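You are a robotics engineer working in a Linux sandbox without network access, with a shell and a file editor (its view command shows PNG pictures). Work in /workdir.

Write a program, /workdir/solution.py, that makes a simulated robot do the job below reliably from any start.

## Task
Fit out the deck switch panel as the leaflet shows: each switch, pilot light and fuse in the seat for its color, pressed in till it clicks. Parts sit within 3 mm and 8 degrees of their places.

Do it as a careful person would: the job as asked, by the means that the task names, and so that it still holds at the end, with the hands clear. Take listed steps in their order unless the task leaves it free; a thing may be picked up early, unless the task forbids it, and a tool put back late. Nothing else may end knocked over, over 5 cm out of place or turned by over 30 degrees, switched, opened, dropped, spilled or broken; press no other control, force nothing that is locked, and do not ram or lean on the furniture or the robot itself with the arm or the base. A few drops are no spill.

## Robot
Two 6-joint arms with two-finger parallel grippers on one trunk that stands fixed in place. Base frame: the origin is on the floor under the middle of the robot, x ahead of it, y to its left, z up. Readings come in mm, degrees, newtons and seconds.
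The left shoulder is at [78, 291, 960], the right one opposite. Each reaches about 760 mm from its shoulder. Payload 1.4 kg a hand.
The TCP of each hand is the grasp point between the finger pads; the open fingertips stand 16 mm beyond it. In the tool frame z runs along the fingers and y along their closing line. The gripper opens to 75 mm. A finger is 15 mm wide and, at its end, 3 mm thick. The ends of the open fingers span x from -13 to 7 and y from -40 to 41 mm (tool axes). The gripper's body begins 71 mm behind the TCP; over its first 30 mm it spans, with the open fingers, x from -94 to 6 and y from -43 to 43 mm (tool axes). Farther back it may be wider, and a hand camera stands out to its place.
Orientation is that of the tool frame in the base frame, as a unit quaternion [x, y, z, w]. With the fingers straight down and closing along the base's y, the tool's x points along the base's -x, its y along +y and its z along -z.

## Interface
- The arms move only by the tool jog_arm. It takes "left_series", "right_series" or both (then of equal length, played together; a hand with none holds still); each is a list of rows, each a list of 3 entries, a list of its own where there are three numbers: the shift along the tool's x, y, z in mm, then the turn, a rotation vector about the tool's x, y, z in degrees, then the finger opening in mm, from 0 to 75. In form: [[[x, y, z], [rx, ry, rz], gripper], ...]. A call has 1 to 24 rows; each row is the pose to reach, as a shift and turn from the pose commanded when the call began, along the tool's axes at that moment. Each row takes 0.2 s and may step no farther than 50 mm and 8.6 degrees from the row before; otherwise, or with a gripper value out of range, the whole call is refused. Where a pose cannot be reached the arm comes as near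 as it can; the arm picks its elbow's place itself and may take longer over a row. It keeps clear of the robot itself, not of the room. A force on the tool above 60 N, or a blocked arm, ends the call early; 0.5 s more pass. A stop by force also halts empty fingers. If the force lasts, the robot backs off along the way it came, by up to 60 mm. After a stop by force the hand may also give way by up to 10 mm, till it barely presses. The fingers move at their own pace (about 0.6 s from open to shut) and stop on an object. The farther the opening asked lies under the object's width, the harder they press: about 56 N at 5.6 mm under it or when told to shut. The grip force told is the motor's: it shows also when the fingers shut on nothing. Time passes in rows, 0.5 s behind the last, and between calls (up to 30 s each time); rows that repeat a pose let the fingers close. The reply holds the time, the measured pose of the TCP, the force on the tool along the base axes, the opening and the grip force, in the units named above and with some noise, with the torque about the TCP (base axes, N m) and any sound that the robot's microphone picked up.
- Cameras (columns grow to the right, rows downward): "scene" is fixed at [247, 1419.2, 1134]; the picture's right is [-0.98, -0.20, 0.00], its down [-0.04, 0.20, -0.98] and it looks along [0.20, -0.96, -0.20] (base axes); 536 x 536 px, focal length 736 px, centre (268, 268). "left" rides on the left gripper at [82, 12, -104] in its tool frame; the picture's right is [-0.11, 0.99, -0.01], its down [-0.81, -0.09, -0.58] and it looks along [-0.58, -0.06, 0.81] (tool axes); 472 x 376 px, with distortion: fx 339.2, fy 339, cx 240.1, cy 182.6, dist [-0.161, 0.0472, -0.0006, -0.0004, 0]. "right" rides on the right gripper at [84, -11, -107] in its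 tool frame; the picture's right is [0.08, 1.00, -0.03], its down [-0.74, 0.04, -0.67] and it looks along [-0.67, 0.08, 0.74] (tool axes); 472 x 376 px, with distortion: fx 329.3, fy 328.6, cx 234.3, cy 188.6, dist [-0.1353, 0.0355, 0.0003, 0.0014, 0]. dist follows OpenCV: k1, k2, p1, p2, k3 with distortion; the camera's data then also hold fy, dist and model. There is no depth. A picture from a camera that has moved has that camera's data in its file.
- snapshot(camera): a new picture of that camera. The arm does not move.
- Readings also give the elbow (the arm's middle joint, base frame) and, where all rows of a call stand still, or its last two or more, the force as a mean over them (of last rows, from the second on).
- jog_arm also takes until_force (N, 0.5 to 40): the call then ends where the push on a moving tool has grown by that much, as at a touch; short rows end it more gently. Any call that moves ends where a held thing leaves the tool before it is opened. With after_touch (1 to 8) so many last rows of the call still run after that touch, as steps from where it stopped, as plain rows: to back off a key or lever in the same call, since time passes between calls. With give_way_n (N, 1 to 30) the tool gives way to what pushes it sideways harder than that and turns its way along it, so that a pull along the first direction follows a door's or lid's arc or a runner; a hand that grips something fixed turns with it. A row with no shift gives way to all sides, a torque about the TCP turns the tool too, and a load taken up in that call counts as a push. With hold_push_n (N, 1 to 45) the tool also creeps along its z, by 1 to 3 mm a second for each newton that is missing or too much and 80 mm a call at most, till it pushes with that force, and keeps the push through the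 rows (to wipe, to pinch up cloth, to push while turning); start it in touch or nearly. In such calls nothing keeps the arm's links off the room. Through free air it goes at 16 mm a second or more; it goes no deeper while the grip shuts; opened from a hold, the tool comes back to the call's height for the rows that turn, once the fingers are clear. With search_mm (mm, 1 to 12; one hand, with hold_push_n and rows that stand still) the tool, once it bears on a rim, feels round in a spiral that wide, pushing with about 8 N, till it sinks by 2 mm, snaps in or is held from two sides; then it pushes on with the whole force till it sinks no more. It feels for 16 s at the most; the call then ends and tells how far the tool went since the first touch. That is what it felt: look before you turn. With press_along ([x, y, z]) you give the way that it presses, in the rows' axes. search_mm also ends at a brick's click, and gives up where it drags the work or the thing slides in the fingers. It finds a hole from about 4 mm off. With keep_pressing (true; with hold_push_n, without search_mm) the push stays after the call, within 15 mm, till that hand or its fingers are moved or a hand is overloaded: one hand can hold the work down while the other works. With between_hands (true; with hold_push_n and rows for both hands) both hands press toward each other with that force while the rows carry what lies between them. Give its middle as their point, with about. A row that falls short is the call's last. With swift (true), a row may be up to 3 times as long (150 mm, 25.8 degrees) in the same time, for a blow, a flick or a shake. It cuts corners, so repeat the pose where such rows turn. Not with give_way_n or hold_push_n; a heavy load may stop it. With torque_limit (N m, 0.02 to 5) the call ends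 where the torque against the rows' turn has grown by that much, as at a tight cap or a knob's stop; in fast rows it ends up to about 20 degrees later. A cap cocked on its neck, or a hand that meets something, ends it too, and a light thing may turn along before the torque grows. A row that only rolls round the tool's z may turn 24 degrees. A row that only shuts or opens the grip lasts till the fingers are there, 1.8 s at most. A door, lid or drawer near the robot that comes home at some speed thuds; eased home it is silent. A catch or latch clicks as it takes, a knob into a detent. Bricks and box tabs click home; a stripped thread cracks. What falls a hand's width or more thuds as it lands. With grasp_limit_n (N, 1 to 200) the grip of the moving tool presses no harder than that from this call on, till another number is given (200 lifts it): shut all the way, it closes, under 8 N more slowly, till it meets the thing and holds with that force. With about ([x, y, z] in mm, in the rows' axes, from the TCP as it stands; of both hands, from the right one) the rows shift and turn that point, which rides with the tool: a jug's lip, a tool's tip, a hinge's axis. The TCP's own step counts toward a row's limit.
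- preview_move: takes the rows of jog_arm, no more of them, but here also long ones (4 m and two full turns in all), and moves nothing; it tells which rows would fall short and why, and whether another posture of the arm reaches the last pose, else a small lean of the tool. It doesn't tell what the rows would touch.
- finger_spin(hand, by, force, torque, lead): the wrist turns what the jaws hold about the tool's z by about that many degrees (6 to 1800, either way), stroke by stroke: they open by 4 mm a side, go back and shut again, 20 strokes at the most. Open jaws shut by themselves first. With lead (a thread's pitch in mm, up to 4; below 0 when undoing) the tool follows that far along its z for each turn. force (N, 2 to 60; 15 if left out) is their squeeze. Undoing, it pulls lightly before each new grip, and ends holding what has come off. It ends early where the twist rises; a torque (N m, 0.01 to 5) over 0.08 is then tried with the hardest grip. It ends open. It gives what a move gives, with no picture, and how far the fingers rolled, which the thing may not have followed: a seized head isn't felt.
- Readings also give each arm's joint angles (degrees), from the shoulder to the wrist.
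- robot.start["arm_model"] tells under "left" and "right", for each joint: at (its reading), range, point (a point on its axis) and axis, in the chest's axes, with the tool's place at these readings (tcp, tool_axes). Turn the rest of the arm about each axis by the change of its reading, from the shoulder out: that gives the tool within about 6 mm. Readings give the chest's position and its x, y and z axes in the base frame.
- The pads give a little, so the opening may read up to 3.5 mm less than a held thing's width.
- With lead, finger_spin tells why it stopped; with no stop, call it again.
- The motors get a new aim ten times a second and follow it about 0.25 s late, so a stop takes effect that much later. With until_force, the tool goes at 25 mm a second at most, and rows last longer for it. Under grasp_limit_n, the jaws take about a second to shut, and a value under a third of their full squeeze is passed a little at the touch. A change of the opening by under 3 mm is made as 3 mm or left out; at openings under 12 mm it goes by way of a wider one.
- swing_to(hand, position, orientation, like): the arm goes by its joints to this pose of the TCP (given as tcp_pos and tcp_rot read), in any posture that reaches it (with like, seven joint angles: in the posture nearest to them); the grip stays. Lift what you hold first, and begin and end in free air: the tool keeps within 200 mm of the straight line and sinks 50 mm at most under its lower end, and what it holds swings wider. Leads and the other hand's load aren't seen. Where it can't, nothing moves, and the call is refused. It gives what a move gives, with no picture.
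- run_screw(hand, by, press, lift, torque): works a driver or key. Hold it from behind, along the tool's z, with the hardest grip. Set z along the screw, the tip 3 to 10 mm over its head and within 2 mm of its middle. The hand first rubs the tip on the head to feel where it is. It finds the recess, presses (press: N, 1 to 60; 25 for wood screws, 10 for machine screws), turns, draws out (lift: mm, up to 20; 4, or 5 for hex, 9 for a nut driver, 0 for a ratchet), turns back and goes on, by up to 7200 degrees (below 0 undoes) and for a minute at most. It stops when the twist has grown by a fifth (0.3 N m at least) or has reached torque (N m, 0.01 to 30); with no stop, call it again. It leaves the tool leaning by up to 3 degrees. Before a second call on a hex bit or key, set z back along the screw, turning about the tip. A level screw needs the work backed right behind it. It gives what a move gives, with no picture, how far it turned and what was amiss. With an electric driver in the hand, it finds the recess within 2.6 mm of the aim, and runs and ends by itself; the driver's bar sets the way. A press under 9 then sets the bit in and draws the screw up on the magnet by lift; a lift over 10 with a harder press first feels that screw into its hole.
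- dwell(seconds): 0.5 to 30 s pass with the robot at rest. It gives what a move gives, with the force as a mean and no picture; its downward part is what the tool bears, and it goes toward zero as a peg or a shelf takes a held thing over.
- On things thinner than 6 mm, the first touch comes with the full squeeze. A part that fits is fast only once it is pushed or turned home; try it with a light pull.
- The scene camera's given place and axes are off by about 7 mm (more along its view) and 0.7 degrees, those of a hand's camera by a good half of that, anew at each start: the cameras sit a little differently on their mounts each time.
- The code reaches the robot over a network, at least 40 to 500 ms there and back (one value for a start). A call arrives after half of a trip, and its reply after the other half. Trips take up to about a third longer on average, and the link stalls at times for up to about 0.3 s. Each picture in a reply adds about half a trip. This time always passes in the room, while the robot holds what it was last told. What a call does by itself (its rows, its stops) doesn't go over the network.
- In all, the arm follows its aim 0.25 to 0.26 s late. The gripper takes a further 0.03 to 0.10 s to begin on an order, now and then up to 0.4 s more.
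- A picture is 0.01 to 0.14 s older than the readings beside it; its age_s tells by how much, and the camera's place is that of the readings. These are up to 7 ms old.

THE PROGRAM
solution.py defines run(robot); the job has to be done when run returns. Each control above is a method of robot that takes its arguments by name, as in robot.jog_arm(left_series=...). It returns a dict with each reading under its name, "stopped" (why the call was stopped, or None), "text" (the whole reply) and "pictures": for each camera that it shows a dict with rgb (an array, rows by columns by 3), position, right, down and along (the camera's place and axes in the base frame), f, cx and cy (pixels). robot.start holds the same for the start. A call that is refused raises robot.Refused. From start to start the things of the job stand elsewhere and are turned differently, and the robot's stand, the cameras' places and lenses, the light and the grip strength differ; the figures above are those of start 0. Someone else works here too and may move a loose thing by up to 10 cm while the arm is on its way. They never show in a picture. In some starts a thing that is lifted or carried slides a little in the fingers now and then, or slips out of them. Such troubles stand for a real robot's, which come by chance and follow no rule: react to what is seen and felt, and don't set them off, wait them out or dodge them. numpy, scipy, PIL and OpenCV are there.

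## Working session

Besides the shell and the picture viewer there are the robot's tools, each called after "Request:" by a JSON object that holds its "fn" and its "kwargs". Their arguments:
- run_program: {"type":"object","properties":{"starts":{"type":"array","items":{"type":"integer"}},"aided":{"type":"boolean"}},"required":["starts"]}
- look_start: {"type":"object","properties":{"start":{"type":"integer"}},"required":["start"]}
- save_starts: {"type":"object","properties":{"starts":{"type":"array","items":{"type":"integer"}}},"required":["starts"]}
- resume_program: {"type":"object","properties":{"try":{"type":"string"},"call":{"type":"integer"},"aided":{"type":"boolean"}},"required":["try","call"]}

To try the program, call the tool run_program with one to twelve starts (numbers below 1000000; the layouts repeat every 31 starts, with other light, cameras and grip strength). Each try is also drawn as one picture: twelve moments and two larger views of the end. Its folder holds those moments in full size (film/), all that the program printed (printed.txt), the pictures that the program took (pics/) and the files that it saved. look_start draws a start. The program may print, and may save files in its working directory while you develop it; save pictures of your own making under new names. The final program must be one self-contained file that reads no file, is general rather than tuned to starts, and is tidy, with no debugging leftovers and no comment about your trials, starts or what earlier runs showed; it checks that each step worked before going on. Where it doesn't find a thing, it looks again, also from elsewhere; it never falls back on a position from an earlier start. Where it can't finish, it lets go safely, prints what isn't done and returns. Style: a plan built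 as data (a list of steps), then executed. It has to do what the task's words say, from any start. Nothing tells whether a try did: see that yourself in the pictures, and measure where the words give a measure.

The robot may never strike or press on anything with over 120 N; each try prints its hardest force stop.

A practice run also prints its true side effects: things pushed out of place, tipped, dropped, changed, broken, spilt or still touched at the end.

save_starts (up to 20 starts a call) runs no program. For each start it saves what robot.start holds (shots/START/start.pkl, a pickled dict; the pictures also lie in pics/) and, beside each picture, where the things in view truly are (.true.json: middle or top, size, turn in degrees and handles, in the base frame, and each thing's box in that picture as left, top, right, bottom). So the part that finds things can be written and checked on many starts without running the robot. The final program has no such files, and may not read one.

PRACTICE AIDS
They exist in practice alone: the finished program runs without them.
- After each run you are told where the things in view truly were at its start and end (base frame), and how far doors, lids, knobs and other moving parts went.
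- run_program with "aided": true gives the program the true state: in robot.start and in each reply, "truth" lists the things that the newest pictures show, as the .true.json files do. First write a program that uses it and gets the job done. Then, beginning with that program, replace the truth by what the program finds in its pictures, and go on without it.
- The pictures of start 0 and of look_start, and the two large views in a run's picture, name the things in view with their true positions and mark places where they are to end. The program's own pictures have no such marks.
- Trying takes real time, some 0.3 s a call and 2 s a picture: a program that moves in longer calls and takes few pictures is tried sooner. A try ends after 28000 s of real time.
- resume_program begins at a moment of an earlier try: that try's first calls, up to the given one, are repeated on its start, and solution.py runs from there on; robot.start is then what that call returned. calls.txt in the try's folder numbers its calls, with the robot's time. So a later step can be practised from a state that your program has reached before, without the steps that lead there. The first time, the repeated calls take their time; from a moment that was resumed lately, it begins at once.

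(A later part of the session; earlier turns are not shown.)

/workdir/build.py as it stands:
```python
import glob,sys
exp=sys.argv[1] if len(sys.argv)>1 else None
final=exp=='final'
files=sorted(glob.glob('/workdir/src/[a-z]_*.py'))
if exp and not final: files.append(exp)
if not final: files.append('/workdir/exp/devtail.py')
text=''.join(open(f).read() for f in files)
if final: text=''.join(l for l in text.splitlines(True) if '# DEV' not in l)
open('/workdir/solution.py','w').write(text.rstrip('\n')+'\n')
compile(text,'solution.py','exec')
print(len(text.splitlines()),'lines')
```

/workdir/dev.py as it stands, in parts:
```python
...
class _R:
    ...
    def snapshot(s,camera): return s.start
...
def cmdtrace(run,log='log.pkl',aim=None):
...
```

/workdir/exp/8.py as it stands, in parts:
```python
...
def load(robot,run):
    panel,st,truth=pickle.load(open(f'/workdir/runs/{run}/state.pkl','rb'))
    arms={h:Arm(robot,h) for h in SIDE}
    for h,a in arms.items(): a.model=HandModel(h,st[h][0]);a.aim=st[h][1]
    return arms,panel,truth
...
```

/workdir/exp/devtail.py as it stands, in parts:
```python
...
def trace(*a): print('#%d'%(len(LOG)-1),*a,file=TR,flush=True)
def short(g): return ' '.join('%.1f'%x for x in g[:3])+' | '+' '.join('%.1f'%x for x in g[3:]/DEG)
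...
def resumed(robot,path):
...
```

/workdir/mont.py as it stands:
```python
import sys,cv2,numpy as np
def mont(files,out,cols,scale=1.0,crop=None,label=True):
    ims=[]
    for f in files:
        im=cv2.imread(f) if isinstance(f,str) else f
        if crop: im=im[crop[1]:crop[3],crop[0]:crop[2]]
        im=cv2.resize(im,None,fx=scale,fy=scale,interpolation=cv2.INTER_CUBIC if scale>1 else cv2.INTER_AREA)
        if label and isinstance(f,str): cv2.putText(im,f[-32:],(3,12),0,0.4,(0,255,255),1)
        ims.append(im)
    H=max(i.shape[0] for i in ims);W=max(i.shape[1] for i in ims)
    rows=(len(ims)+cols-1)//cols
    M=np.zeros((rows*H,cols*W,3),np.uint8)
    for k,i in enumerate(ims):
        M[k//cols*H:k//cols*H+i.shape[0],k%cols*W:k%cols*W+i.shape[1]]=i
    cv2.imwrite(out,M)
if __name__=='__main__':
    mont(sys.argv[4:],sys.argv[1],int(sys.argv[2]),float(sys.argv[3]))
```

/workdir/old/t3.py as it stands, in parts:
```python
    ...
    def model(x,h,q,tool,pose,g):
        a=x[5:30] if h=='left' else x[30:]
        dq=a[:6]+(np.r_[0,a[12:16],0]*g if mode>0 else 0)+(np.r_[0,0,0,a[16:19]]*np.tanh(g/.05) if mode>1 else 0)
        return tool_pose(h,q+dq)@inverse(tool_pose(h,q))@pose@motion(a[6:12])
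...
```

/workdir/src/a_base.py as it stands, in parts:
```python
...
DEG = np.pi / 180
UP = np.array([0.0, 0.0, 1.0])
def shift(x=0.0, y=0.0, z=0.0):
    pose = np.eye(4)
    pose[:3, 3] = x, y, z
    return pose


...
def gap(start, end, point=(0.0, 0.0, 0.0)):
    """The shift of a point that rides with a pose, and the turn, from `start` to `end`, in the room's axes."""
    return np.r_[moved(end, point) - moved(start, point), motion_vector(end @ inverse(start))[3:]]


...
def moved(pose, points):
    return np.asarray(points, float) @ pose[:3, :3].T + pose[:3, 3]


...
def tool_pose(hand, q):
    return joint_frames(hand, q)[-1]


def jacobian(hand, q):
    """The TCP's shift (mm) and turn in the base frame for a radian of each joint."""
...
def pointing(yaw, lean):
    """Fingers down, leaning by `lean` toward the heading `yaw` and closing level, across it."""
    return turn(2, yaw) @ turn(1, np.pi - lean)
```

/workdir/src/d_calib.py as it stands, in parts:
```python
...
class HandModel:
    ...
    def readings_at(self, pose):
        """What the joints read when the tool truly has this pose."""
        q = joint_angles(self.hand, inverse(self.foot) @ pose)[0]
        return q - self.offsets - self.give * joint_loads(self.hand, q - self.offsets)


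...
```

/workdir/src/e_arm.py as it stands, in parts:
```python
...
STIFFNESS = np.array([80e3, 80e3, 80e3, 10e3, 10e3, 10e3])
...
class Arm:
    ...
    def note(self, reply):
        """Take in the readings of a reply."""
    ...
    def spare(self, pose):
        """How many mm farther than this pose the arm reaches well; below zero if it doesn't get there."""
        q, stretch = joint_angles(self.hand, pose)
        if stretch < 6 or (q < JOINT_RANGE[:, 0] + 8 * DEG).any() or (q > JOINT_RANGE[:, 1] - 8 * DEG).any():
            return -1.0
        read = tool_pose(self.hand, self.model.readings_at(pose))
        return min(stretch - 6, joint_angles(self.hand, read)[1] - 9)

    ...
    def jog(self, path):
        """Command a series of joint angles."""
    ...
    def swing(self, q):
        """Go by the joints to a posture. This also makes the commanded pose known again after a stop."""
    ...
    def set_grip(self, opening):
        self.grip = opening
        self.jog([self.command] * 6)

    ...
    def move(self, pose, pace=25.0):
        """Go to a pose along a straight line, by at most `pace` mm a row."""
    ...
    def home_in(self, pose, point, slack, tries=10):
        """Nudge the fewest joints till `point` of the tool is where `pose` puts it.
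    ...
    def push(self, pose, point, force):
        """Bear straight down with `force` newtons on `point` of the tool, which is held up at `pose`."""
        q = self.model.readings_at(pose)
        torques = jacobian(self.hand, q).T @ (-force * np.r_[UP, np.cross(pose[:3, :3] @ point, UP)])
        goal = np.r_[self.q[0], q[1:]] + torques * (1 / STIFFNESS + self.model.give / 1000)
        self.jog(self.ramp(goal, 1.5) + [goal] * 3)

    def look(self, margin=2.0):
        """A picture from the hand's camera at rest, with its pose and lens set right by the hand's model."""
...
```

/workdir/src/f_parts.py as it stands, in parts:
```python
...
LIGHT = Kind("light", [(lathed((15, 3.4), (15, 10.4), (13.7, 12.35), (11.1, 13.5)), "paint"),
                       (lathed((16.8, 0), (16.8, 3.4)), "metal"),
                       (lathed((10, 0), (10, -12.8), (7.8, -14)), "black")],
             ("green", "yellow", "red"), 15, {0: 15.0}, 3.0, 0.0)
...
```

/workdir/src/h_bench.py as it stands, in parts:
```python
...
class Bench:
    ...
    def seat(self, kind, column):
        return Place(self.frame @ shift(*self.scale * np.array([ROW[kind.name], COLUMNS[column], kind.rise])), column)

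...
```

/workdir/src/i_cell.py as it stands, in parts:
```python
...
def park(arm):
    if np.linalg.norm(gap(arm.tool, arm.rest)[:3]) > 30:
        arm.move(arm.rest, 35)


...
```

View /workdir/v/a.png

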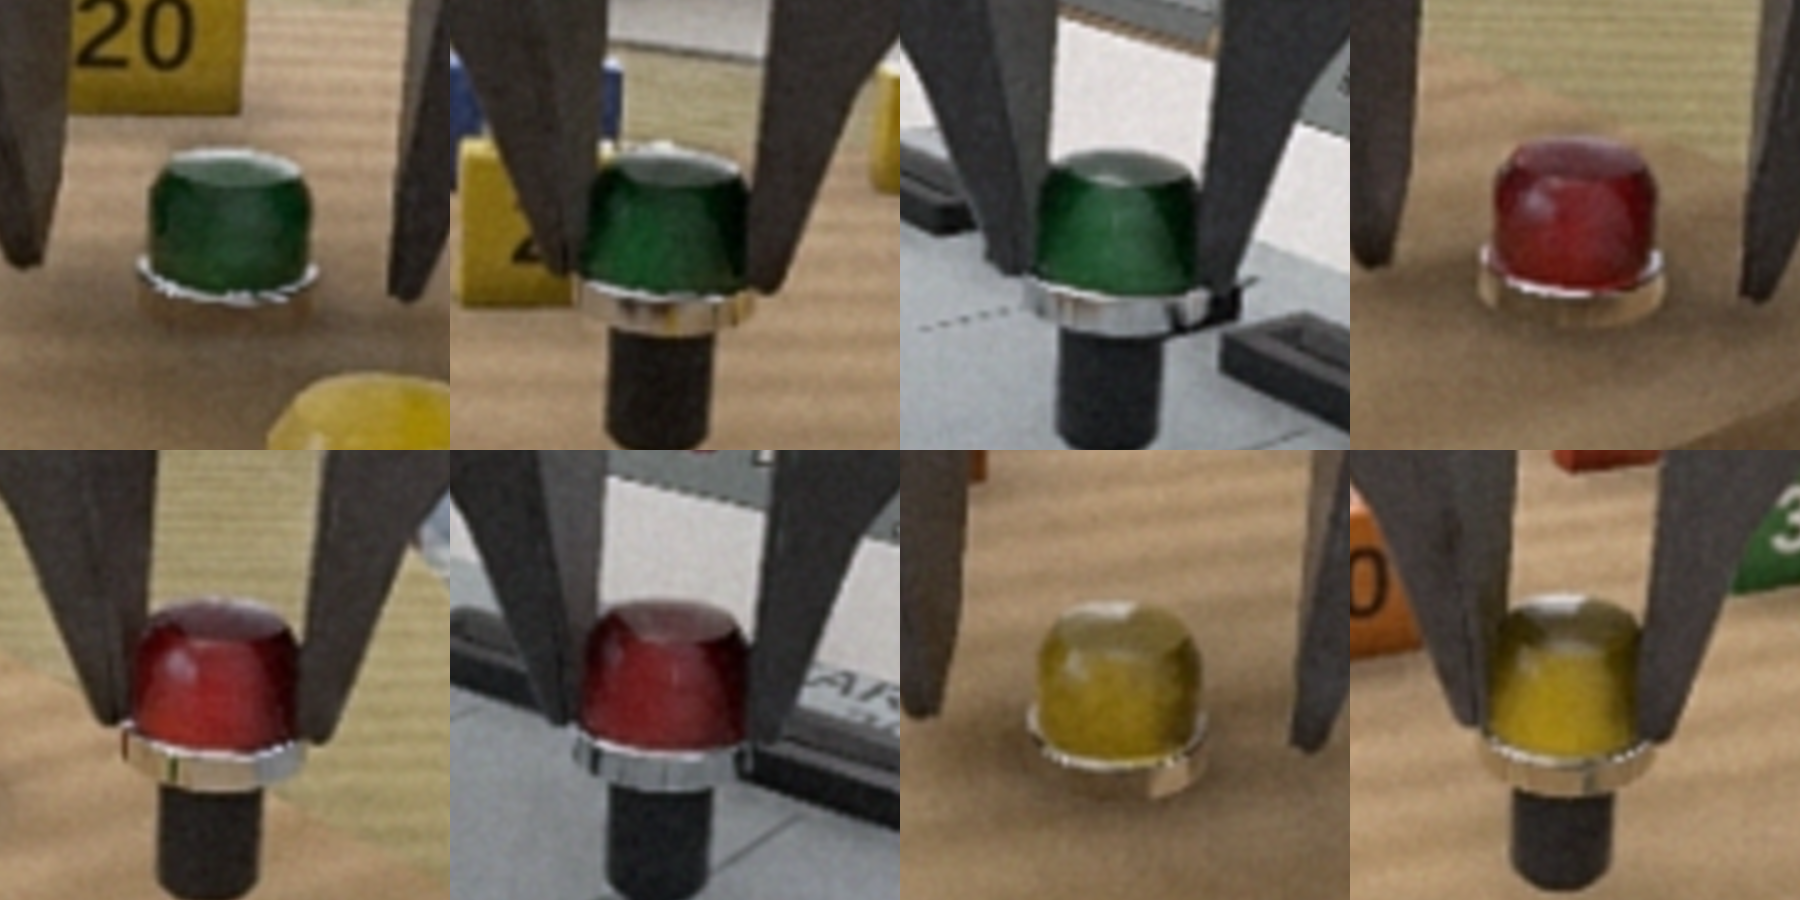

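```bash
cd /workdir && ls runs/024_start5/film runs/024_start5 | head -30; python - <<'E'
import cv2,glob
f=sorted(glob.glob('/workdir/runs/024_start5/film/*'))
for x in f: print(x,cv2.imread(x).shape)
E
ls v | head -50
```

```text
runs/024_start5:
calls.txt
ck38.pkl
film
film.png
log.pkl
pics
printed.txt
solution.py
trace.txt

runs/024_start5/film:
00_170s.png
01_180s.png
02_202s.png
03_216s.png
04_230s.png
05_256s.png
06_270s.png
07_301s.png
08_317s.png
09_335s.png
10_374s.png
11_391s.png
/workdir/runs/024_start5/film/00_170s.png (400, 640, 3)
/workdir/runs/024_start5/film/01_180s.png (400, 640, 3)
/workdir/runs/024_start5/film/02_202s.png (400, 640, 3)
/workdir/runs/024_start5/film/03_216s.png (400, 640, 3)
/workdir/runs/024_start5/film/04_230s.png (400, 640, 3)
/workdir/runs/024_start5/film/05_256s.png (400, 640, 3)
/workdir/runs/024_start5/film/06_270s.png (400, 640, 3)
/workdir/runs/024_start5/film/07_301s.png (400, 640, 3)
/workdir/runs/024_start5/film/08_317s.png (400, 640, 3)
/workdir/runs/024_start5/film/09_335s.png (400, 640, 3)
/workdir/runs/024_start5/film/10_374s.png (400, 640, 3)
/workdir/runs/024_start5/film/11_391s.png (400, 640, 3)
a.png
b.png
c.png
```

```bash
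cd /workdir && head -3 runs/024_start5/calls.txt; tail -18 runs/024_start5/calls.txt | head -5; cat > exp/e31.py <<'E'

def run(robot):
    job=resumed(robot,'022_start5/state.pkl')
    b=job.bench;R,L=job.arms['right'],job.arms['left']
    s=b.seat(LIGHT,3).pose
    R.grip=75.
    R.move(shift(-10,22,22)@s@pointing(30*DEG,45*DEG));R.look()
    R.set_grip(0.)
    tool=pointing(30*DEG,28*DEG);tip=np.array([5,0,16.])
    at=lambda z: shift(*(s[:3,3]+[0,0,z]-moved(tool,tip)))@tool
    R.move(at(25));R.home_in(at(18),tip,(.8,1,2));R.look()
    R.move(at(13),2)
    for f in (3,6,10,14,18,22,25,28,31,34,37,40):
        try: R.push(at(12.8),tip,f)
        except Setback: break
        trace(f,short(gap(at(12.8),R.tool,tip)),R.force,R.clicked)
        if R.clicked: break
    R.swing(R.model.readings_at(at(50)))
    R.grip=75.
    R.move(shift(-10,22,22)@s@pointing(30*DEG,45*DEG));R.look()
    R.move(shift(z=60)@R.tool);park(R)
    for x,y,z,lean in ((560,130,860,35),(560,250,860,35),(560,380,860,35),(560,250,930,45)):
        L.move(shift(x,y,z)@pointing(0,lean*DEG));L.look()
E
python build.py exp/e31.py
```

```text
1 1.4 s swing_to
2 2.3 s swing_to
3 7.7 s jog_arm
200 364.2 s jog_arm
201 367.0 s jog_arm
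202 368.9 s jog_arm
203 373.8 s jog_arm
204 375.5 s jog_arm
1511 lines
```

Request:
{"fn": "resume_program", "kwargs": {"try": "024_start5", "call": 202}}

```text
start 5: the program ran to its end; ended at 437 s after 46 calls; force stops 0; side effects: none; picture: runs/025_start5/film.png
truly, at the start (base frame, mm): rocker switch middle [335.0, 312.0, 760.0], turned 57.0 degrees; pilot light middle [423.0, -326.0, 762.0], turned -153.0 degrees; fuse middle [539.0, -176.0, 766.0], turned -60.0 degrees; rocker switch middle [353.0, 151.0, 760.0], turned 80.0 degrees; pilot light middle [387.0, -264.0, 762.0], turned 177.0 degrees; fuse middle [611.0, -299.0, 766.0], turned 120.0 degrees; rocker switch middle [497.0, 363.0, 760.0], turned -115.0 degrees; pilot light middle [432.0, -238.0, 762.0], turned 0.0 degrees; fuse middle [530.0, -264.0, 766.0], turned -60.0 degrees; rocker switch middle [584.0, 391.0, 760.0], turned -68.0 degrees; pilot light middle [504.0, -361.0, 762.0], turned -34.0 degrees; fuse middle [566.0, -325.0, 766.0], turned 120.0 degrees; pilot light middle [468.0, -299.0, 762.0], turned -17.0 degrees; fuse middle [494.0, -202.0, 766.0], turned 120.0 degrees; rocker switch middle [596.0, 468.0, 760.0], turned -117.0 degrees; pilot light middle [458.0, -387.0, 762.0], turned -22.0 degrees
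truly, at the end (base frame, mm): rocker switch middle [335.0, 312.0, 760.0], turned 57.0 degrees; pilot light middle [423.0, -326.0, 762.0], turned -153.0 degrees; fuse middle [539.0, -175.0, 766.0], turned -60.0 degrees; rocker switch middle [353.0, 151.0, 760.0], turned 80.0 degrees; pilot light middle [387.0, -264.0, 762.0], turned 177.0 degrees; fuse middle [611.0, -299.0, 766.0], turned 120.0 degrees; rocker switch middle [497.0, 363.0, 760.0], turned -115.0 degrees; pilot light middle [551.0, 79.0, 789.0], turned 30.0 degrees; fuse middle [530.0, -264.0, 766.0], turned -60.0 degrees; pilot light middle [504.0, -361.0, 762.0], turned -34.0 degrees; fuse middle [566.0, -325.0, 766.0], turned 120.0 degrees; rocker switch middle [606.0, 305.0, 760.0], turned -95.0 degrees; pilot light middle [468.0, -299.0, 762.0], turned -17.0 degrees; fuse middle [494.0, -202.0, 766.0], turned 120.0 degrees; pilot light middle [551.0, 34.0, 787.0], turned 65.0 degrees; fuse middle [575.0, -237.0, 766.0], turned 120.0 degrees
real 50 s cpu 1
```

```bash
cd /workdir && cat runs/025_start5/trace.txt | cut -c1-160; cat pics.py; ls runs/025_start5/pics | grep png
```

```text
#22 3 1.0 1.8 3.7 | 0.5 -0.4 0.0 [-2.2 -1.9  3.1] False
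#23 6 0.4 1.7 2.5 | 0.4 -0.2 0.1 [-0.4 -0.1  5.3] False
#24 10 0.2 1.5 1.0 | 0.3 -0.1 0.2 [-1.2  0.1 10.6] False
#25 14 -1.4 0.7 -0.3 | 0.1 0.3 0.2 [-2.2 -1.1 12.9] False
#26 18 -3.1 1.2 -3.1 | 0.1 0.5 0.3 [ 0.9  0.2 18.9] False
#27 22 -5.0 0.0 -4.6 | -0.4 1.2 0.4 [-1.9 -1.  22.1] False
#28 25 -6.0 -0.1 -6.9 | -0.4 1.4 0.4 [-0.7 -0.9 24.7] False
#29 28 -7.7 -0.6 -12.7 | -0.7 1.8 0.5 [-1.7 -1.2 27. ] False
#30 31 -8.9 0.0 -13.6 | -0.7 2.0 0.6 [-0.4  0.6 31.5] False
#31 34 -9.9 -0.7 -15.0 | -1.0 2.4 0.6 [ 0.1 -1.3 32.6] True
import sys,glob,cv2,numpy as np
from mont import mont
run=glob.glob(f'/workdir/runs/{sys.argv[1]}*')[0];lo,hi=int(sys.argv[2]),int(sys.argv[3]);cols=int(sys.argv[4]) if len(sys.argv)>4 else 4;k=float(sys.argv[5]) if len(sys.argv)>5 else 1
ims=[]
for f in sorted(glob.glob(run+'/pics/*.png'),key=lambda f:int(f.split('/')[-1].split('_')[0])):
    n=f.split('/')[-1];i=int(n.split('_')[0])
    if lo<=i<=hi:
        im=cv2.imread(f)
        if 'scene' not in n: im=im[::-1,::-1].copy()
        if len(sys.argv)>6: im=im[110:330,120:360].copy()
        im=cv2.resize(im,None,fx=k,fy=k,interpolation=cv2.INTER_CUBIC if k>1 else cv2.INTER_AREA)
        cv2.putText(im,n[:-4],(3,14),0,.5,(0,255,255),1);ims.append(im)
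mont(ims,'/workdir/v/a.png',cols);print(len(ims))
241_left.png
242_right.png
247_right.png
260_right.png
275_right.png
282_left.png
284_left.png
286_left.png
289_left.png
```

```bash
cd /workdir && cat > exp/e31.py <<'E'

def run(robot):
    job=resumed(robot,'022_start5/state.pkl')
    b=job.bench;R,L=job.arms['right'],job.arms['left']
    s=b.seat(LIGHT,2).pose
    p=shift(-30,75,45)@s@pointing(-65*DEG,42*DEG);trace(L.spare(p))
    L.move(shift(z=60)@p);L.move(p)
    for col in (2,3):
        s=b.seat(LIGHT,col).pose
        R.clicked=False
        R.set_grip(0.)
        tool=pointing(35*DEG,28*DEG);tip=np.array([5,0,16.])
        at=lambda z: shift(*(s[:3,3]+[0,0,z]-moved(tool,tip)))@tool
        R.move(at(35));R.move(at(25));R.home_in(at(18),tip,(.8,1,2))
        def see():
            r=robot.snapshot(camera='left')
            return [(t['centre'],t['yaw'],t['tilt'],t['foot_top_z']) for t in r['truth'] if t['name']=='pilot light' and np.hypot(*(s[:2,3]-t['centre'][:2]))<15]
        trace(see())
        R.move(at(13),2)
        for f in (3,6,9,12,15,15,18,21,24,27,30,33,36,39):
            try: R.push(at(12.8),tip,f)
            except Setback: break
            if f==15: R.note(robot.dwell(seconds=5))
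            trace(f,short(gap(at(12.8),R.tool,tip)),R.force,R.clicked,see())
            if R.clicked: break
        R.swing(R.model.readings_at(at(50)))
        trace(see())
E
python build.py exp/e31.py; python pics.py 025 282 289 2 1.8
```

```text
1515 lines
4
```

Request:
{"fn": "resume_program", "kwargs": {"try": "024_start5", "call": 202, "aided": true}}

```text
start 5: the program ran to its end; ended at 545 s after 105 calls; force stops 0; side effects: none; picture: runs/026_start5/film.png
truly, at the start (base frame, mm): rocker switch middle [335.0, 312.0, 760.0], turned 57.0 degrees; pilot light middle [423.0, -326.0, 762.0], turned -153.0 degrees; fuse middle [539.0, -176.0, 766.0], turned -60.0 degrees; rocker switch middle [353.0, 151.0, 760.0], turned 80.0 degrees; pilot light middle [387.0, -264.0, 762.0], turned 177.0 degrees; fuse middle [611.0, -299.0, 766.0], turned 120.0 degrees; rocker switch middle [497.0, 363.0, 760.0], turned -115.0 degrees; pilot light middle [432.0, -238.0, 762.0], turned 0.0 degrees; fuse middle [530.0, -264.0, 766.0], turned -60.0 degrees; rocker switch middle [584.0, 391.0, 760.0], turned -68.0 degrees; pilot light middle [504.0, -361.0, 762.0], turned -34.0 degrees; fuse middle [566.0, -325.0, 766.0], turned 120.0 degrees; pilot light middle [468.0, -299.0, 762.0], turned -17.0 degrees; fuse middle [494.0, -202.0, 766.0], turned 120.0 degrees; rocker switch middle [596.0, 468.0, 760.0], turned -117.0 degrees; pilot light middle [458.0, -387.0, 762.0], turned -22.0 degrees
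truly, at the end (base frame, mm): rocker switch middle [335.0, 312.0, 760.0], turned 57.0 degrees; pilot light middle [423.0, -326.0, 762.0], turned -153.0 degrees; fuse middle [539.0, -175.0, 766.0], turned -60.0 degrees; rocker switch middle [353.0, 151.0, 760.0], turned 80.0 degrees; pilot light middle [387.0, -264.0, 762.0], turned 177.0 degrees; fuse middle [611.0, -299.0, 766.0], turned 120.0 degrees; rocker switch middle [497.0, 363.0, 760.0], turned -115.0 degrees; pilot light middle [551.0, 79.0, 789.0], turned 27.0 degrees; fuse middle [530.0, -264.0, 766.0], turned -60.0 degrees; rocker switch middle [584.0, 391.0, 760.0], turned -68.0 degrees; pilot light middle [504.0, -361.0, 762.0], turned -34.0 degrees; fuse middle [566.0, -325.0, 766.0], turned 120.0 degrees; rocker switch middle [606.0, 305.0, 760.0], turned -95.0 degrees; pilot light middle [468.0, -299.0, 762.0], turned -17.0 degrees; fuse middle [494.0, -202.0, 766.0], turned 120.0 degrees; rocker switch middle [596.0, 468.0, 760.0], turned -117.0 degrees
real 134 s cpu 1
```

```bash
cd /workdir && cat runs/026_start5/trace.txt | cut -c1-190
```

```text
#5 123.20164906421417
#21 !! jog_arm None ["right hand out of reach, approached as far as the arm can: row 24 (row 24: the arm would meet the robot's body; short by 14.0 mm and 0.0 degrees)"]
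#22 !! jog_arm None ["right hand out of reach, approached as far as the arm can: row 1 (row 1: the arm would meet the robot's body; short by 13.0 mm and 0.0 degrees)"]
#24 !! jog_arm None ["right hand out of reach, approached as far as the arm can: row 9 (row 9: the arm can't take that pose from this posture; short by 9.0 mm and 0.0 degrees)"]
#25 !! jog_arm None ["right hand out of reach, approached as far as the arm can: row 1 (row 1: the arm can't take that pose from this posture; short by 6.0 mm and 0.0 degrees)"]
#27 [([551.0, 79.0, 789.0], 27.0, 0, [775.0, 802.0])]
#30 !! jog_arm None ["right hand out of reach, approached as far as the arm can: row 21 (row 21: the arm can't take that pose from this posture; short by 3.0 mm and 0.0 degrees)"]
#33 3 -29.1 -20.4 8.4 | -1.9 1.6 0.1 [-1.4 -0.3  0.6] False [([551.0, 79.0, 789.0], 27.0, 0, [775.0, 802.0])]
#35 6 -35.9 -25.7 -4.1 | -3.3 3.5 0.2 [0.5 0.  0.6] False [([551.0, 79.0, 789.0], 27.0, 0, [775.0, 802.0])]
#37 9 -38.0 -27.4 -8.8 | -3.7 4.0 0.2 [0.3 0.5 7.1] False [([551.0, 79.0, 789.0], 27.0, 0, [775.0, 802.0])]
#39 12 -38.5 -27.8 -9.4 | -3.8 4.2 0.2 [-0.6 -1.3  6.2] False [([551.0, 79.0, 789.0], 27.0, 0, [775.0, 802.0])]
#42 15 -39.5 -28.6 -9.8 | -4.1 4.5 0.2 [0.8 0.1 9.8] False [([551.0, 79.0, 789.0], 27.0, 0, [775.0, 802.0])]
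#45 15 -39.5 -28.6 -9.8 | -4.1 4.5 0.2 [-0.9  0.3  9. ] False [([551.0, 79.0, 789.0], 27.0, 0, [775.0, 802.0])]
#47 18 -39.9 -28.9 -11.3 | -4.1 4.5 0.2 [ 1.5  0.2 14.1] False [([551.0, 79.0, 789.0], 27.0, 0, [775.0, 802.0])]
#49 21 -40.5 -29.4 -12.5 | -4.2 4.6 0.2 [ 0.4 -1.  15.4] False [([551.0, 79.0, 789.0], 27.0, 0, [775.0, 802.0])]
#51 24 -40.9 -29.3 -13.8 | -4.1 4.7 0.3 [ 0.5 -0.5 18.6] False [([551.0, 79.0, 789.0], 27.0, 0, [775.0, 802.0])]
#53 27 -42.7 -29.4 -17.2 | -4.1 4.8 0.4 [ 1.3  2.4 21.8] False [([551.0, 79.0, 789.0], 27.0, 0, [775.0, 802.0])]
#55 30 -43.4 -29.2 -17.9 | -4.3 4.9 0.5 [-1.3 -0.4 24.5] False [([551.0, 79.0, 789.0], 27.0, 0, [775.0, 802.0])]
#57 33 -45.9 -29.9 -24.1 | -4.6 5.5 0.6 [ 2.3  0.9 28. ] False [([551.0, 79.0, 789.0], 27.0, 0, [775.0, 802.0])]
#59 36 -46.8 -29.2 -25.2 | -4.6 5.5 0.8 [ 3.2  2.1 30.1] False [([551.0, 79.0, 789.0], 27.0, 0, [775.0, 802.0])]
#61 39 -48.3 -28.0 -25.9 | -4.7 5.5 1.0 [ 3.5  1.1 32.7] False [([551.0, 79.0, 789.0], 27.0, 0, [775.0, 802.0])]
#63 [([551.0, 79.0, 789.0], 27.0, 0, [775.0, 802.0])]
#75 []
#78 3 0.8 1.1 3.5 | 0.5 -0.3 -0.0 [-1.7 -1.7  4. ] False []
#80 6 0.3 1.3 2.1 | 0.6 -0.5 -0.0 [-1.3 -1.4  4.6] False []
#82 9 -0.7 1.6 0.9 | 0.5 -0.2 0.1 [-0.6  0.2  9.6] False []
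#84 12 -1.5 2.0 0.1 | 0.4 -0.1 0.2 [ 1.4  0.5 13.5] False []
#87 15 -3.2 0.9 -0.4 | -0.0 0.6 0.2 [-2.4 -1.3 15.1] False []
#90 15 -3.2 0.9 -0.4 | -0.0 0.6 0.2 [-2.7 -2.3 14.7] False []
#92 18 -4.2 0.4 -2.1 | -0.2 0.9 0.3 [-1.5  0.5 19.8] False []
#94 21 -5.8 -0.7 -4.6 | -0.4 1.3 0.3 [-0.2 -0.5 21.9] False []
#96 24 -6.4 -0.8 -5.7 | -0.5 1.4 0.3 [-0.4 -0.4 25.6] False []
#98 27 -8.4 -1.9 -11.9 | -0.9 2.0 0.3 [-0.8 -0.4 26.4] False []
#100 30 -9.2 -1.6 -13.0 | -1.0 2.2 0.4 [-0.1  0.2 29.1] False []
#102 33 -9.9 -1.3 -14.1 | -1.0 2.3 0.6 [ 0.8  0.8 31.8] False []
#103 !! jog_arm stopped in row 4 (right hand): the arm was blocked (hand on something outside); the commanded pose is now the measured one []
#105 []
```

View /workdir/v/a.png

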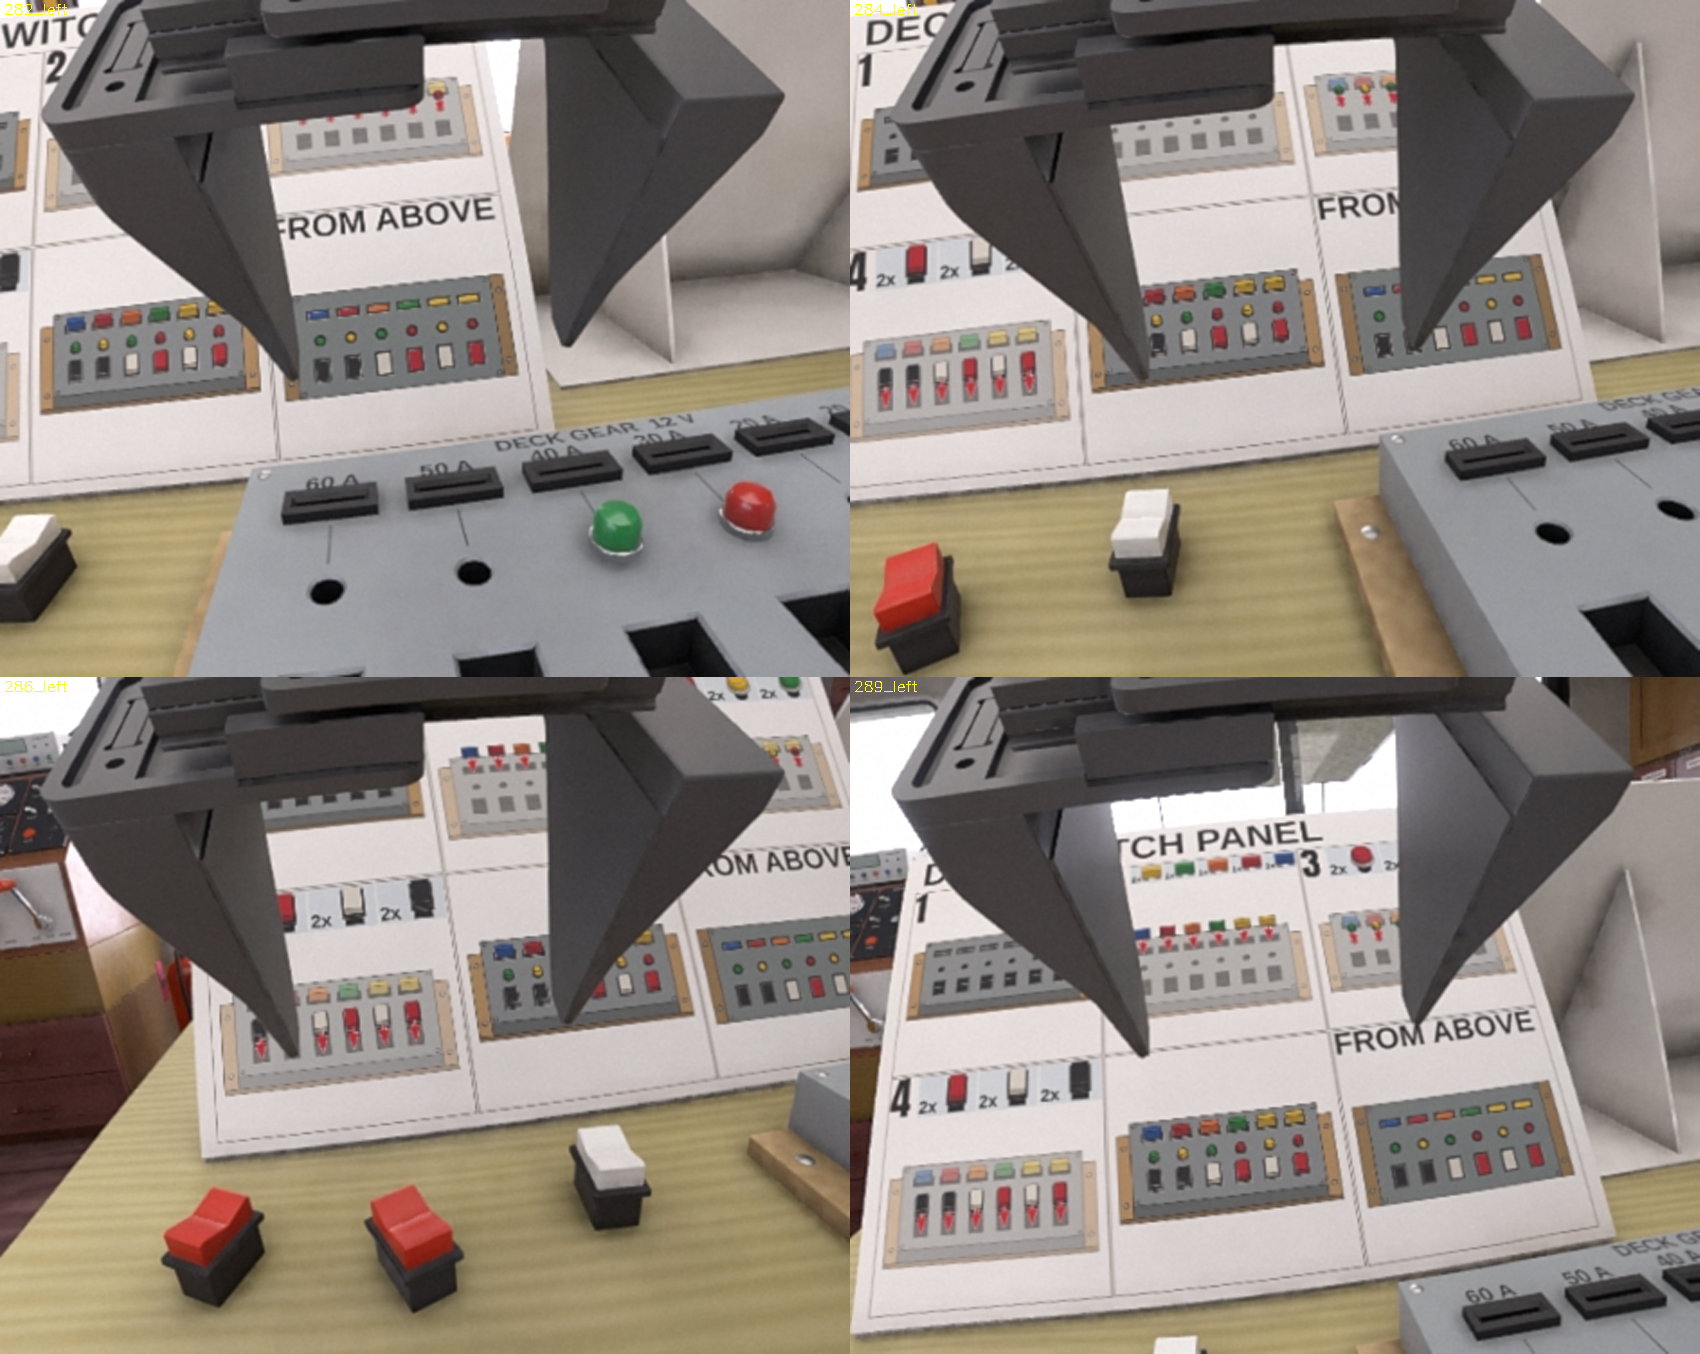

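```bash
cd /workdir && python - <<'E'
exec(open('dev.py').read())
L=pickle.load(open('runs/026_start5/log.pkl','rb'))
print(L[103][2]['text']); print(L[104][2]['text'][-200:])
ims=[L[i][2]['pictures']['left']['rgb'][::-1,::-1,::-1] for i in (75,84,96,102,105,63)]
cv2.imwrite('v/a.png',np.vstack([np.hstack(ims[:3]),np.hstack(ims[3:])]))
E
```

```text
t: 544.3
left_tcp_pos: [520.4, 152.3, 841.2]
left_tcp_rot: [0.505, 0.772, -0.193, 0.333]
left_contact_force: [0.1, -0.6, -0.1]
left_mean force: [0.1, 0.02, 0.89]
left_moment: [0.0, 0.03, -0.01]
left_gripper_width: 75.0
left_finger_force: 0.0
left_joint angles: [9.6, 34.2, 0.0, 99.4, 15.5, 55.0, -46.8]
left_elbow: [226.0, 272.0, 1178.0]
right_tcp_pos: [552.9, 36.7, 815.9]
right_tcp_rot: [-0.293, 0.925, 0.064, 0.232]
right_contact_force: [-1.8, -1.5, 1.9]
right_mean force: [-0.33, -0.86, 36.81]
right_moment: [0.06, -0.06, -0.01]
right_gripper_width: 0.0
right_finger_force: 39.2
right_joint angles: [34.6, 72.5, 0.0, 29.1, 50.7, 90.7, -0.7]
right_elbow: [283.9, -145.9, 1039.0]
right joints allow a turn about the tool's z of: [120.0, -120.0]
chest position: [0.1, 0.0, 959.9]
chest axes: [[1.0, 0.0, 0.0], [0.0, 1.0, 0.0], [0.0, 0.0, 1.0]]
heard: snap
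stops so far: 1
stopped in row 4 (right hand): the arm was blocked (hand on something outside); the commanded pose is now the measured one
angles: [34.5, 74.3, 0.0, 16.8, 62.4, 90.5, -0.8]
right_elbow: [286.1, -144.8, 1031.1]
chest position: [0.1, 0.0, 959.9]
chest axes: [[1.0, 0.0, 0.0], [0.0, 1.0, 0.0], [0.0, 0.0, 1.0]]
stops so far: 1
```

View /workdir/v/a.png

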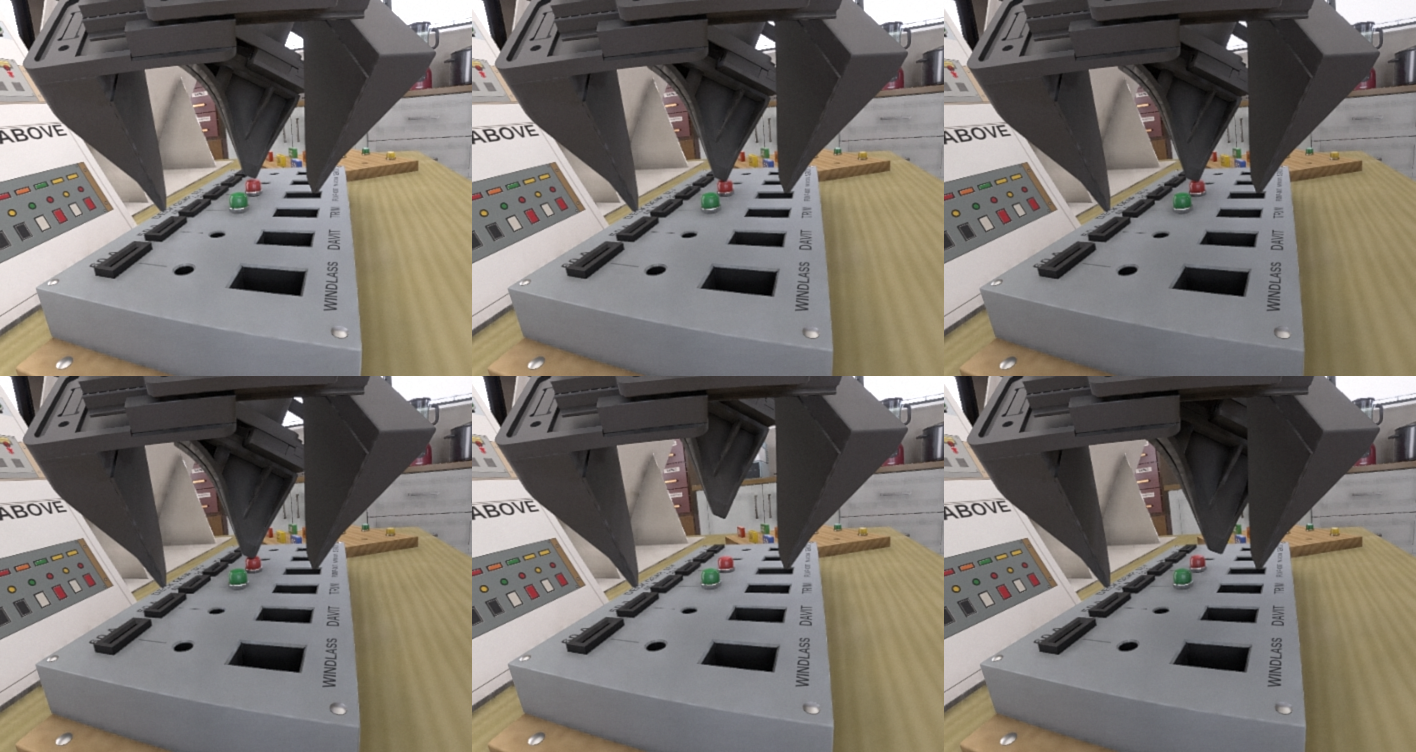

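```bash
cd /workdir && python - <<'E'
exec(open('dev.py').read())
L=pickle.load(open('runs/026_start5/log.pkl','rb'))
ims=[]
for i in (75,78,80,82,84,87,90,92,94,96,98,100,102,105):
    im=L[i][2]['pictures']['left']['rgb'][::-1,::-1].astype(float)
    red=(im[...,0]-im[...,1])[186:202,249:258].mean(axis=1)
    red=(red-red[-3:].mean())/(red[:2].mean()-red[-3:].mean())
    print(i,round(red.sum(),2),L[i-1][2].get('right_mean force'))
    ims.append(cv2.resize(im[168:208,236:270,::-1].astype(np.uint8),None,fx=7,fy=7,interpolation=cv2.INTER_CUBIC))
cv2.imwrite('v/a.png',np.vstack([np.hstack(ims[:7]),np.hstack(ims[7:])]))
for run,aim in (('026_start5',None),('022_start5',None),('025_start5',None)):
  for i,h,n,c,q,T,r in cmdtrace(run):
    if r[h+'_contact_force'][2]>20 or r['stopped']: print(run,i,((c-q)/DEG).round(1),short(gap(T,tool_pose(h,c))),r[h+'_contact_force'][2],bool(r['stopped']))
E
```

```text
75 5.77 None
78 6.3 [-1.98, -1.01, 5.62]
80 6.32 [-0.5, -0.45, 6.11]
82 6.35 [-0.34, 0.1, 8.81]
84 6.78 [-1.11, -0.42, 12.19]
87 6.82 [-2.15, -1.58, 15.03]
90 6.65 [-2.06, -1.32, 15.04]
92 6.85 [-0.78, 0.22, 19.09]
94 6.66 [-0.38, -0.29, 21.54]
96 7.05 [-0.43, 0.17, 24.32]
98 6.97 [-0.47, -0.28, 26.79]
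100 7.22 [-1.02, -0.19, 29.08]
102 7.51 [0.36, 0.46, 31.94]
105 6.99 None
026_start5 52 [-0.2 17.3 -5.9 12.  -1.2  0.4] -73.9 -56.4 -125.7 | -13.6 19.1 -0.4 21.8 False
026_start5 54 [-0.1 18.5 -5.1 13.2 -1.3  0.5] -86.7 -64.7 -136.4 | -15.6 21.6 -0.4 24.5 False
026_start5 56 [-0.1 19.1 -4.2 14.3 -1.4  0.4] -97.0 -73.3 -140.6 | -17.1 23.7 -0.4 28.0 False
026_start5 58 [-0.1 20.9 -4.6 16.2 -1.4  0.3] -109.1 -83.2 -149.2 | -19.3 26.3 -0.4 30.1 False
026_start5 60 [-0.2 22.3 -4.1 17.6 -1.5  0.5] -120.8 -93.4 -157.2 | -21.3 28.7 -0.7 32.7 False
026_start5 93 [-0.   9.   4.9  8.   0.1  0.2] -72.7 -50.6 -107.6 | -12.4 18.0 -0.2 21.9 False
026_start5 95 [-0.  10.3  5.5  9.3 -0.1  0.1] -84.9 -58.6 -119.2 | -14.1 20.7 -0.2 25.6 False
026_start5 97 [-0.1 10.9  6.5 10.3 -0.2  0.1] -95.7 -66.7 -124.9 | -15.5 22.9 -0.2 26.4 False
026_start5 99 [-0.  11.9  7.5 11.3 -0.1  0.2] -108.3 -75.1 -134.9 | -17.4 25.3 -0.2 29.1 False
026_start5 101 [-0.  13.1  8.4 12.5 -0.1  0.3] -121.2 -84.0 -143.9 | -19.3 28.0 -0.3 31.8 False
026_start5 103 [ 0.2 16.4  7.2 17.5 -0.5 -0. ] -147.0 -98.0 -167.1 | -23.0 34.1 0.2 1.9 True
022_start5 445 [ 0.1  8.   5.7 19.3  0.8 -0.1] -145.2 40.2 -98.2 | 9.2 31.7 0.2 21.5 False
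022_start5 446 [ 0.1  8.9  6.3 22.   0.7 -0.2] -165.6 45.6 -103.1 | 10.2 35.8 0.1 23.1 False
022_start5 447 [-0.1 11.6  6.9 26.6  0.8  0. ] -196.4 54.6 -124.3 | 12.2 43.3 0.4 7.4 True
025_start5 27 [-0.   8.6  6.7  7.6 -0.6  0.1] -78.0 -52.9 -111.9 | -12.7 19.2 -0.0 22.1 False
025_start5 28 [ 0.  10.   7.   9.1 -0.5  0.1] -89.9 -61.1 -122.1 | -14.5 21.7 0.0 24.7 False
025_start5 29 [-0.1 10.9  7.4 10.6 -0.7  0.2] -101.4 -69.3 -127.9 | -16.0 24.1 -0.1 27.0 False
025_start5 30 [-0.1 12.1  8.1 11.8 -0.7  0.2] -113.6 -78.2 -137.7 | -17.8 26.6 -0.2 31.5 False
025_start5 31 [-0.  12.9  9.6 12.4 -0.9  0.1] -126.2 -85.9 -146.2 | -19.3 29.1 -0.1 32.6 False
```

```bash
cd /workdir && python - <<'E'
exec(open('dev.py').read())
import os
for f in sorted(glob.glob('runs/*/log.pkl')):
    run=f.split('/')[1]
    try: L=pickle.load(open(f,'rb'))
    except Exception as e: continue
    for i,e in enumerate(L):
        try: n,k,r=e
        except: break
        if isinstance(r,dict) and r.get('stopped') and 'blocked' in r['stopped'] and i:
            h='left' if 'left_series' in k else 'right'
            rows=k.get(h+'_series')
            print(run,i,r['stopped'][:70],r.get(h+'_mean force'),L[i-1][2].get(h+'_mean force'),[round(np.linalg.norm(x[0])) for x in rows] if rows else None)
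E
grep -n "def \|state.pkl" exp/e2[0-9].py | head -30
```

```text
010_start5 96 stopped in row 4 (right hand): the arm was blocked (hand on something  [-2.75, -1.86, 42.51] [-1.5, -1.18, 36.8] [16, 33, 33, 33]
010_start5 160 stopped in row 4 (right hand): the arm was blocked (hand on something  [0.43, 0.35, 43.2] [-0.12, -0.66, 35.71] [19, 38, 38, 38]
015_start5 39 stopped in row 4 (right hand): the arm was blocked; the commanded pose [-2.2, -0.29, 39.15] [-1.29, -0.4, 31.93] [17, 33, 33, 33]
022_start5 447 stopped in row 5 (left hand): the arm was blocked; the commanded pose  [4.41, -1.61, 25.8] [3.51, -1.54, 23.4] [11, 23, 23, 23, 23]
026_start5 103 stopped in row 4 (right hand): the arm was blocked (hand on something  [-0.33, -0.86, 36.81] None [19, 19, 19, 19]grep: exp/e2[0-9].py: No such file or directory
```

```bash
cd /workdir && cat > exp/e31.py <<'E'

def run(robot):
    job=resumed(robot,'022_start5/state.pkl')
    b=job.bench;R,L=job.arms['right'],job.arms['left']
    s=b.seat(LIGHT,2).pose
    R.set_grip(0.)
    tool=pointing(38*DEG,36*DEG);tip=np.array([5,0,16.])
    at=lambda z: shift(*(s[:3,3]+[0,0,z]-moved(tool,tip)))@tool
    def goal(force):
        pose=at(14.5);q = R.model.readings_at(pose)
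        torques = jacobian(R.hand, q).T @ (-force * np.r_[UP, np.cross(pose[:3, :3] @ tip, UP)])
        return np.r_[R.q[0], q[1:]] + torques * (1 / STIFFNESS + R.model.give / 1000)
    ready=False
    for f,hold in ((20,2),(26,2),(30,2),(34,2),(38,2),(42,2),(46,2),(50,2),(42,4),(42,8),(36,10)):
        if not ready:
            R.move(at(35));R.move(at(25));R.home_in(at(19),tip,(.8,1,2));R.move(at(14),2);R.push(at(14.5),tip,4);ready=True
        base=R.command
        n=int(np.abs(goal(f)-base).max()/DEG/4.5)+1
        up=list(np.linspace(base,goal(f),n+1))
        try: R.jog(up[1:]+up[-1:]*hold+up[::-1][1:])
        except Setback:
            R.swing(R.model.readings_at(at(50)));ready=False
        except robot.Refused: pass
        trace(f,hold,n,short(gap(at(14.5),R.tool,tip)),R.force,R.clicked,np.linalg.norm(gap(R.read_tool,tool_pose('right',goal(f)))[:3]))
        R.look()
    R.move(at(50))
E
python build.py exp/e31.py
```

```text
1514 lines
```

Request:
{"fn": "resume_program", "kwargs": {"try": "024_start5", "call": 202}}

```text
start 5: the program ran to its end; ended at 394 s after 36 calls; force stops 0; side effects: none; picture: runs/027_start5/film.png
truly, at the start (base frame, mm): rocker switch middle [335.0, 312.0, 760.0], turned 57.0 degrees; pilot light middle [423.0, -326.0, 762.0], turned -153.0 degrees; fuse middle [539.0, -176.0, 766.0], turned -60.0 degrees; rocker switch middle [353.0, 151.0, 760.0], turned 80.0 degrees; pilot light middle [387.0, -264.0, 762.0], turned 177.0 degrees; fuse middle [611.0, -299.0, 766.0], turned 120.0 degrees; rocker switch middle [497.0, 363.0, 760.0], turned -115.0 degrees; pilot light middle [432.0, -238.0, 762.0], turned 0.0 degrees; fuse middle [530.0, -264.0, 766.0], turned -60.0 degrees; rocker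 switch middle [584.0, 391.0, 760.0], turned -68.0 degrees; pilot light middle [504.0, -361.0, 762.0], turned -34.0 degrees; fuse middle [566.0, -325.0, 766.0], turned 120.0 degrees; pilot light middle [468.0, -299.0, 762.0], turned -17.0 degrees; fuse middle [494.0, -202.0, 766.0], turned 120.0 degrees; rocker switch middle [596.0, 468.0, 760.0], turned -117.0 degrees; pilot light middle [458.0, -387.0, 762.0], turned -22.0 degrees
truly, at the end (base frame, mm): rocker switch middle [335.0, 312.0, 760.0], turned 57.0 degrees; pilot light middle [423.0, -326.0, 762.0], turned -153.0 degrees; fuse middle [539.0, -175.0, 766.0], turned -60.0 degrees; rocker switch middle [353.0, 151.0, 760.0], turned 80.0 degrees; pilot light middle [387.0, -264.0, 762.0], turned 177.0 degrees; fuse middle [611.0, -299.0, 766.0], turned 120.0 degrees; rocker switch middle [497.0, 363.0, 760.0], turned -115.0 degrees; pilot light middle [551.0, 79.0, 789.0], turned 27.0 degrees; fuse middle [530.0, -264.0, 766.0], turned -60.0 degrees; rocker switch middle [584.0, 391.0, 760.0], turned -68.0 degrees; pilot light middle [504.0, -361.0, 762.0], turned -34.0 degrees; fuse middle [566.0, -325.0, 766.0], turned 120.0 degrees; rocker switch middle [606.0, 305.0, 760.0], turned -95.0 degrees; pilot light middle [468.0, -299.0, 762.0], turned -17.0 degrees; fuse middle [494.0, -202.0, 766.0], turned 120.0 degrees; rocker switch middle [596.0, 468.0, 760.0], turned -117.0 degrees
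real 24 s cpu 1
```

```bash
cd /workdir && cat runs/027_start5/trace.txt | cut -c1-250
```

```text
#14 20 2 3 -1.0 0.1 -0.3 | 0.0 -0.0 -0.0 [-0.5 -1.3  7.2] False 167.33284938708863
#16 26 2 4 -1.0 0.5 -0.5 | 0.1 0.1 -0.0 [-2.8 -3.5  7.7] False 213.2656476197847
#17 !! REFUSED jog_arm row 1 steps farther than a row can; nothing moved
#17 30 2 4 -1.0 0.5 -0.5 | 0.1 0.1 -0.0 [-2.8 -3.5  7.7] False 242.49700793931694
#18 !! REFUSED jog_arm row 1 steps farther than a row can; nothing moved
#18 34 2 5 -1.0 0.5 -0.5 | 0.1 0.1 -0.0 [-2.8 -3.5  7.7] False 270.592428404463
#19 !! REFUSED jog_arm row 1 steps farther than a row can; nothing moved
#19 38 2 5 -1.0 0.5 -0.5 | 0.1 0.1 -0.0 [-2.8 -3.5  7.7] False 297.5044532353263
#20 !! REFUSED jog_arm row 1 steps farther than a row can; nothing moved
#20 42 2 6 -1.0 0.5 -0.5 | 0.1 0.1 -0.0 [-2.8 -3.5  7.7] False 323.18913043040726
#21 !! REFUSED jog_arm row 1 steps farther than a row can; nothing moved
#21 46 2 6 -1.0 0.5 -0.5 | 0.1 0.1 -0.0 [-2.8 -3.5  7.7] False 347.6061954946814
#22 !! REFUSED jog_arm row 1 steps farther than a row can; nothing moved
#22 50 2 7 -1.0 0.5 -0.5 | 0.1 0.1 -0.0 [-2.8 -3.5  7.7] False 370.7192566274191
#23 !! REFUSED jog_arm row 1 steps farther than a row can; nothing moved
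#23 42 4 6 -1.0 0.5 -0.5 | 0.1 0.1 -0.0 [-2.8 -3.5  7.7] False 323.18913043040726
#24 !! REFUSED jog_arm row 1 steps farther than a row can; nothing moved
#24 42 8 6 -1.0 0.5 -0.5 | 0.1 0.1 -0.0 [-2.8 -3.5  7.7] False 323.18913043040726
#25 !! REFUSED jog_arm row 1 steps farther than a row can; nothing moved
#25 36 10 5 -1.0 0.5 -0.5 | 0.1 0.1 -0.0 [-2.8 -3.5  7.7] False 284.199196541723
```

```bash
cd /workdir && sed -i 's#/DEG/4.5#/DEG/3.3#' exp/e31.py && python build.py exp/e31.py
```

```text
1514 lines
```

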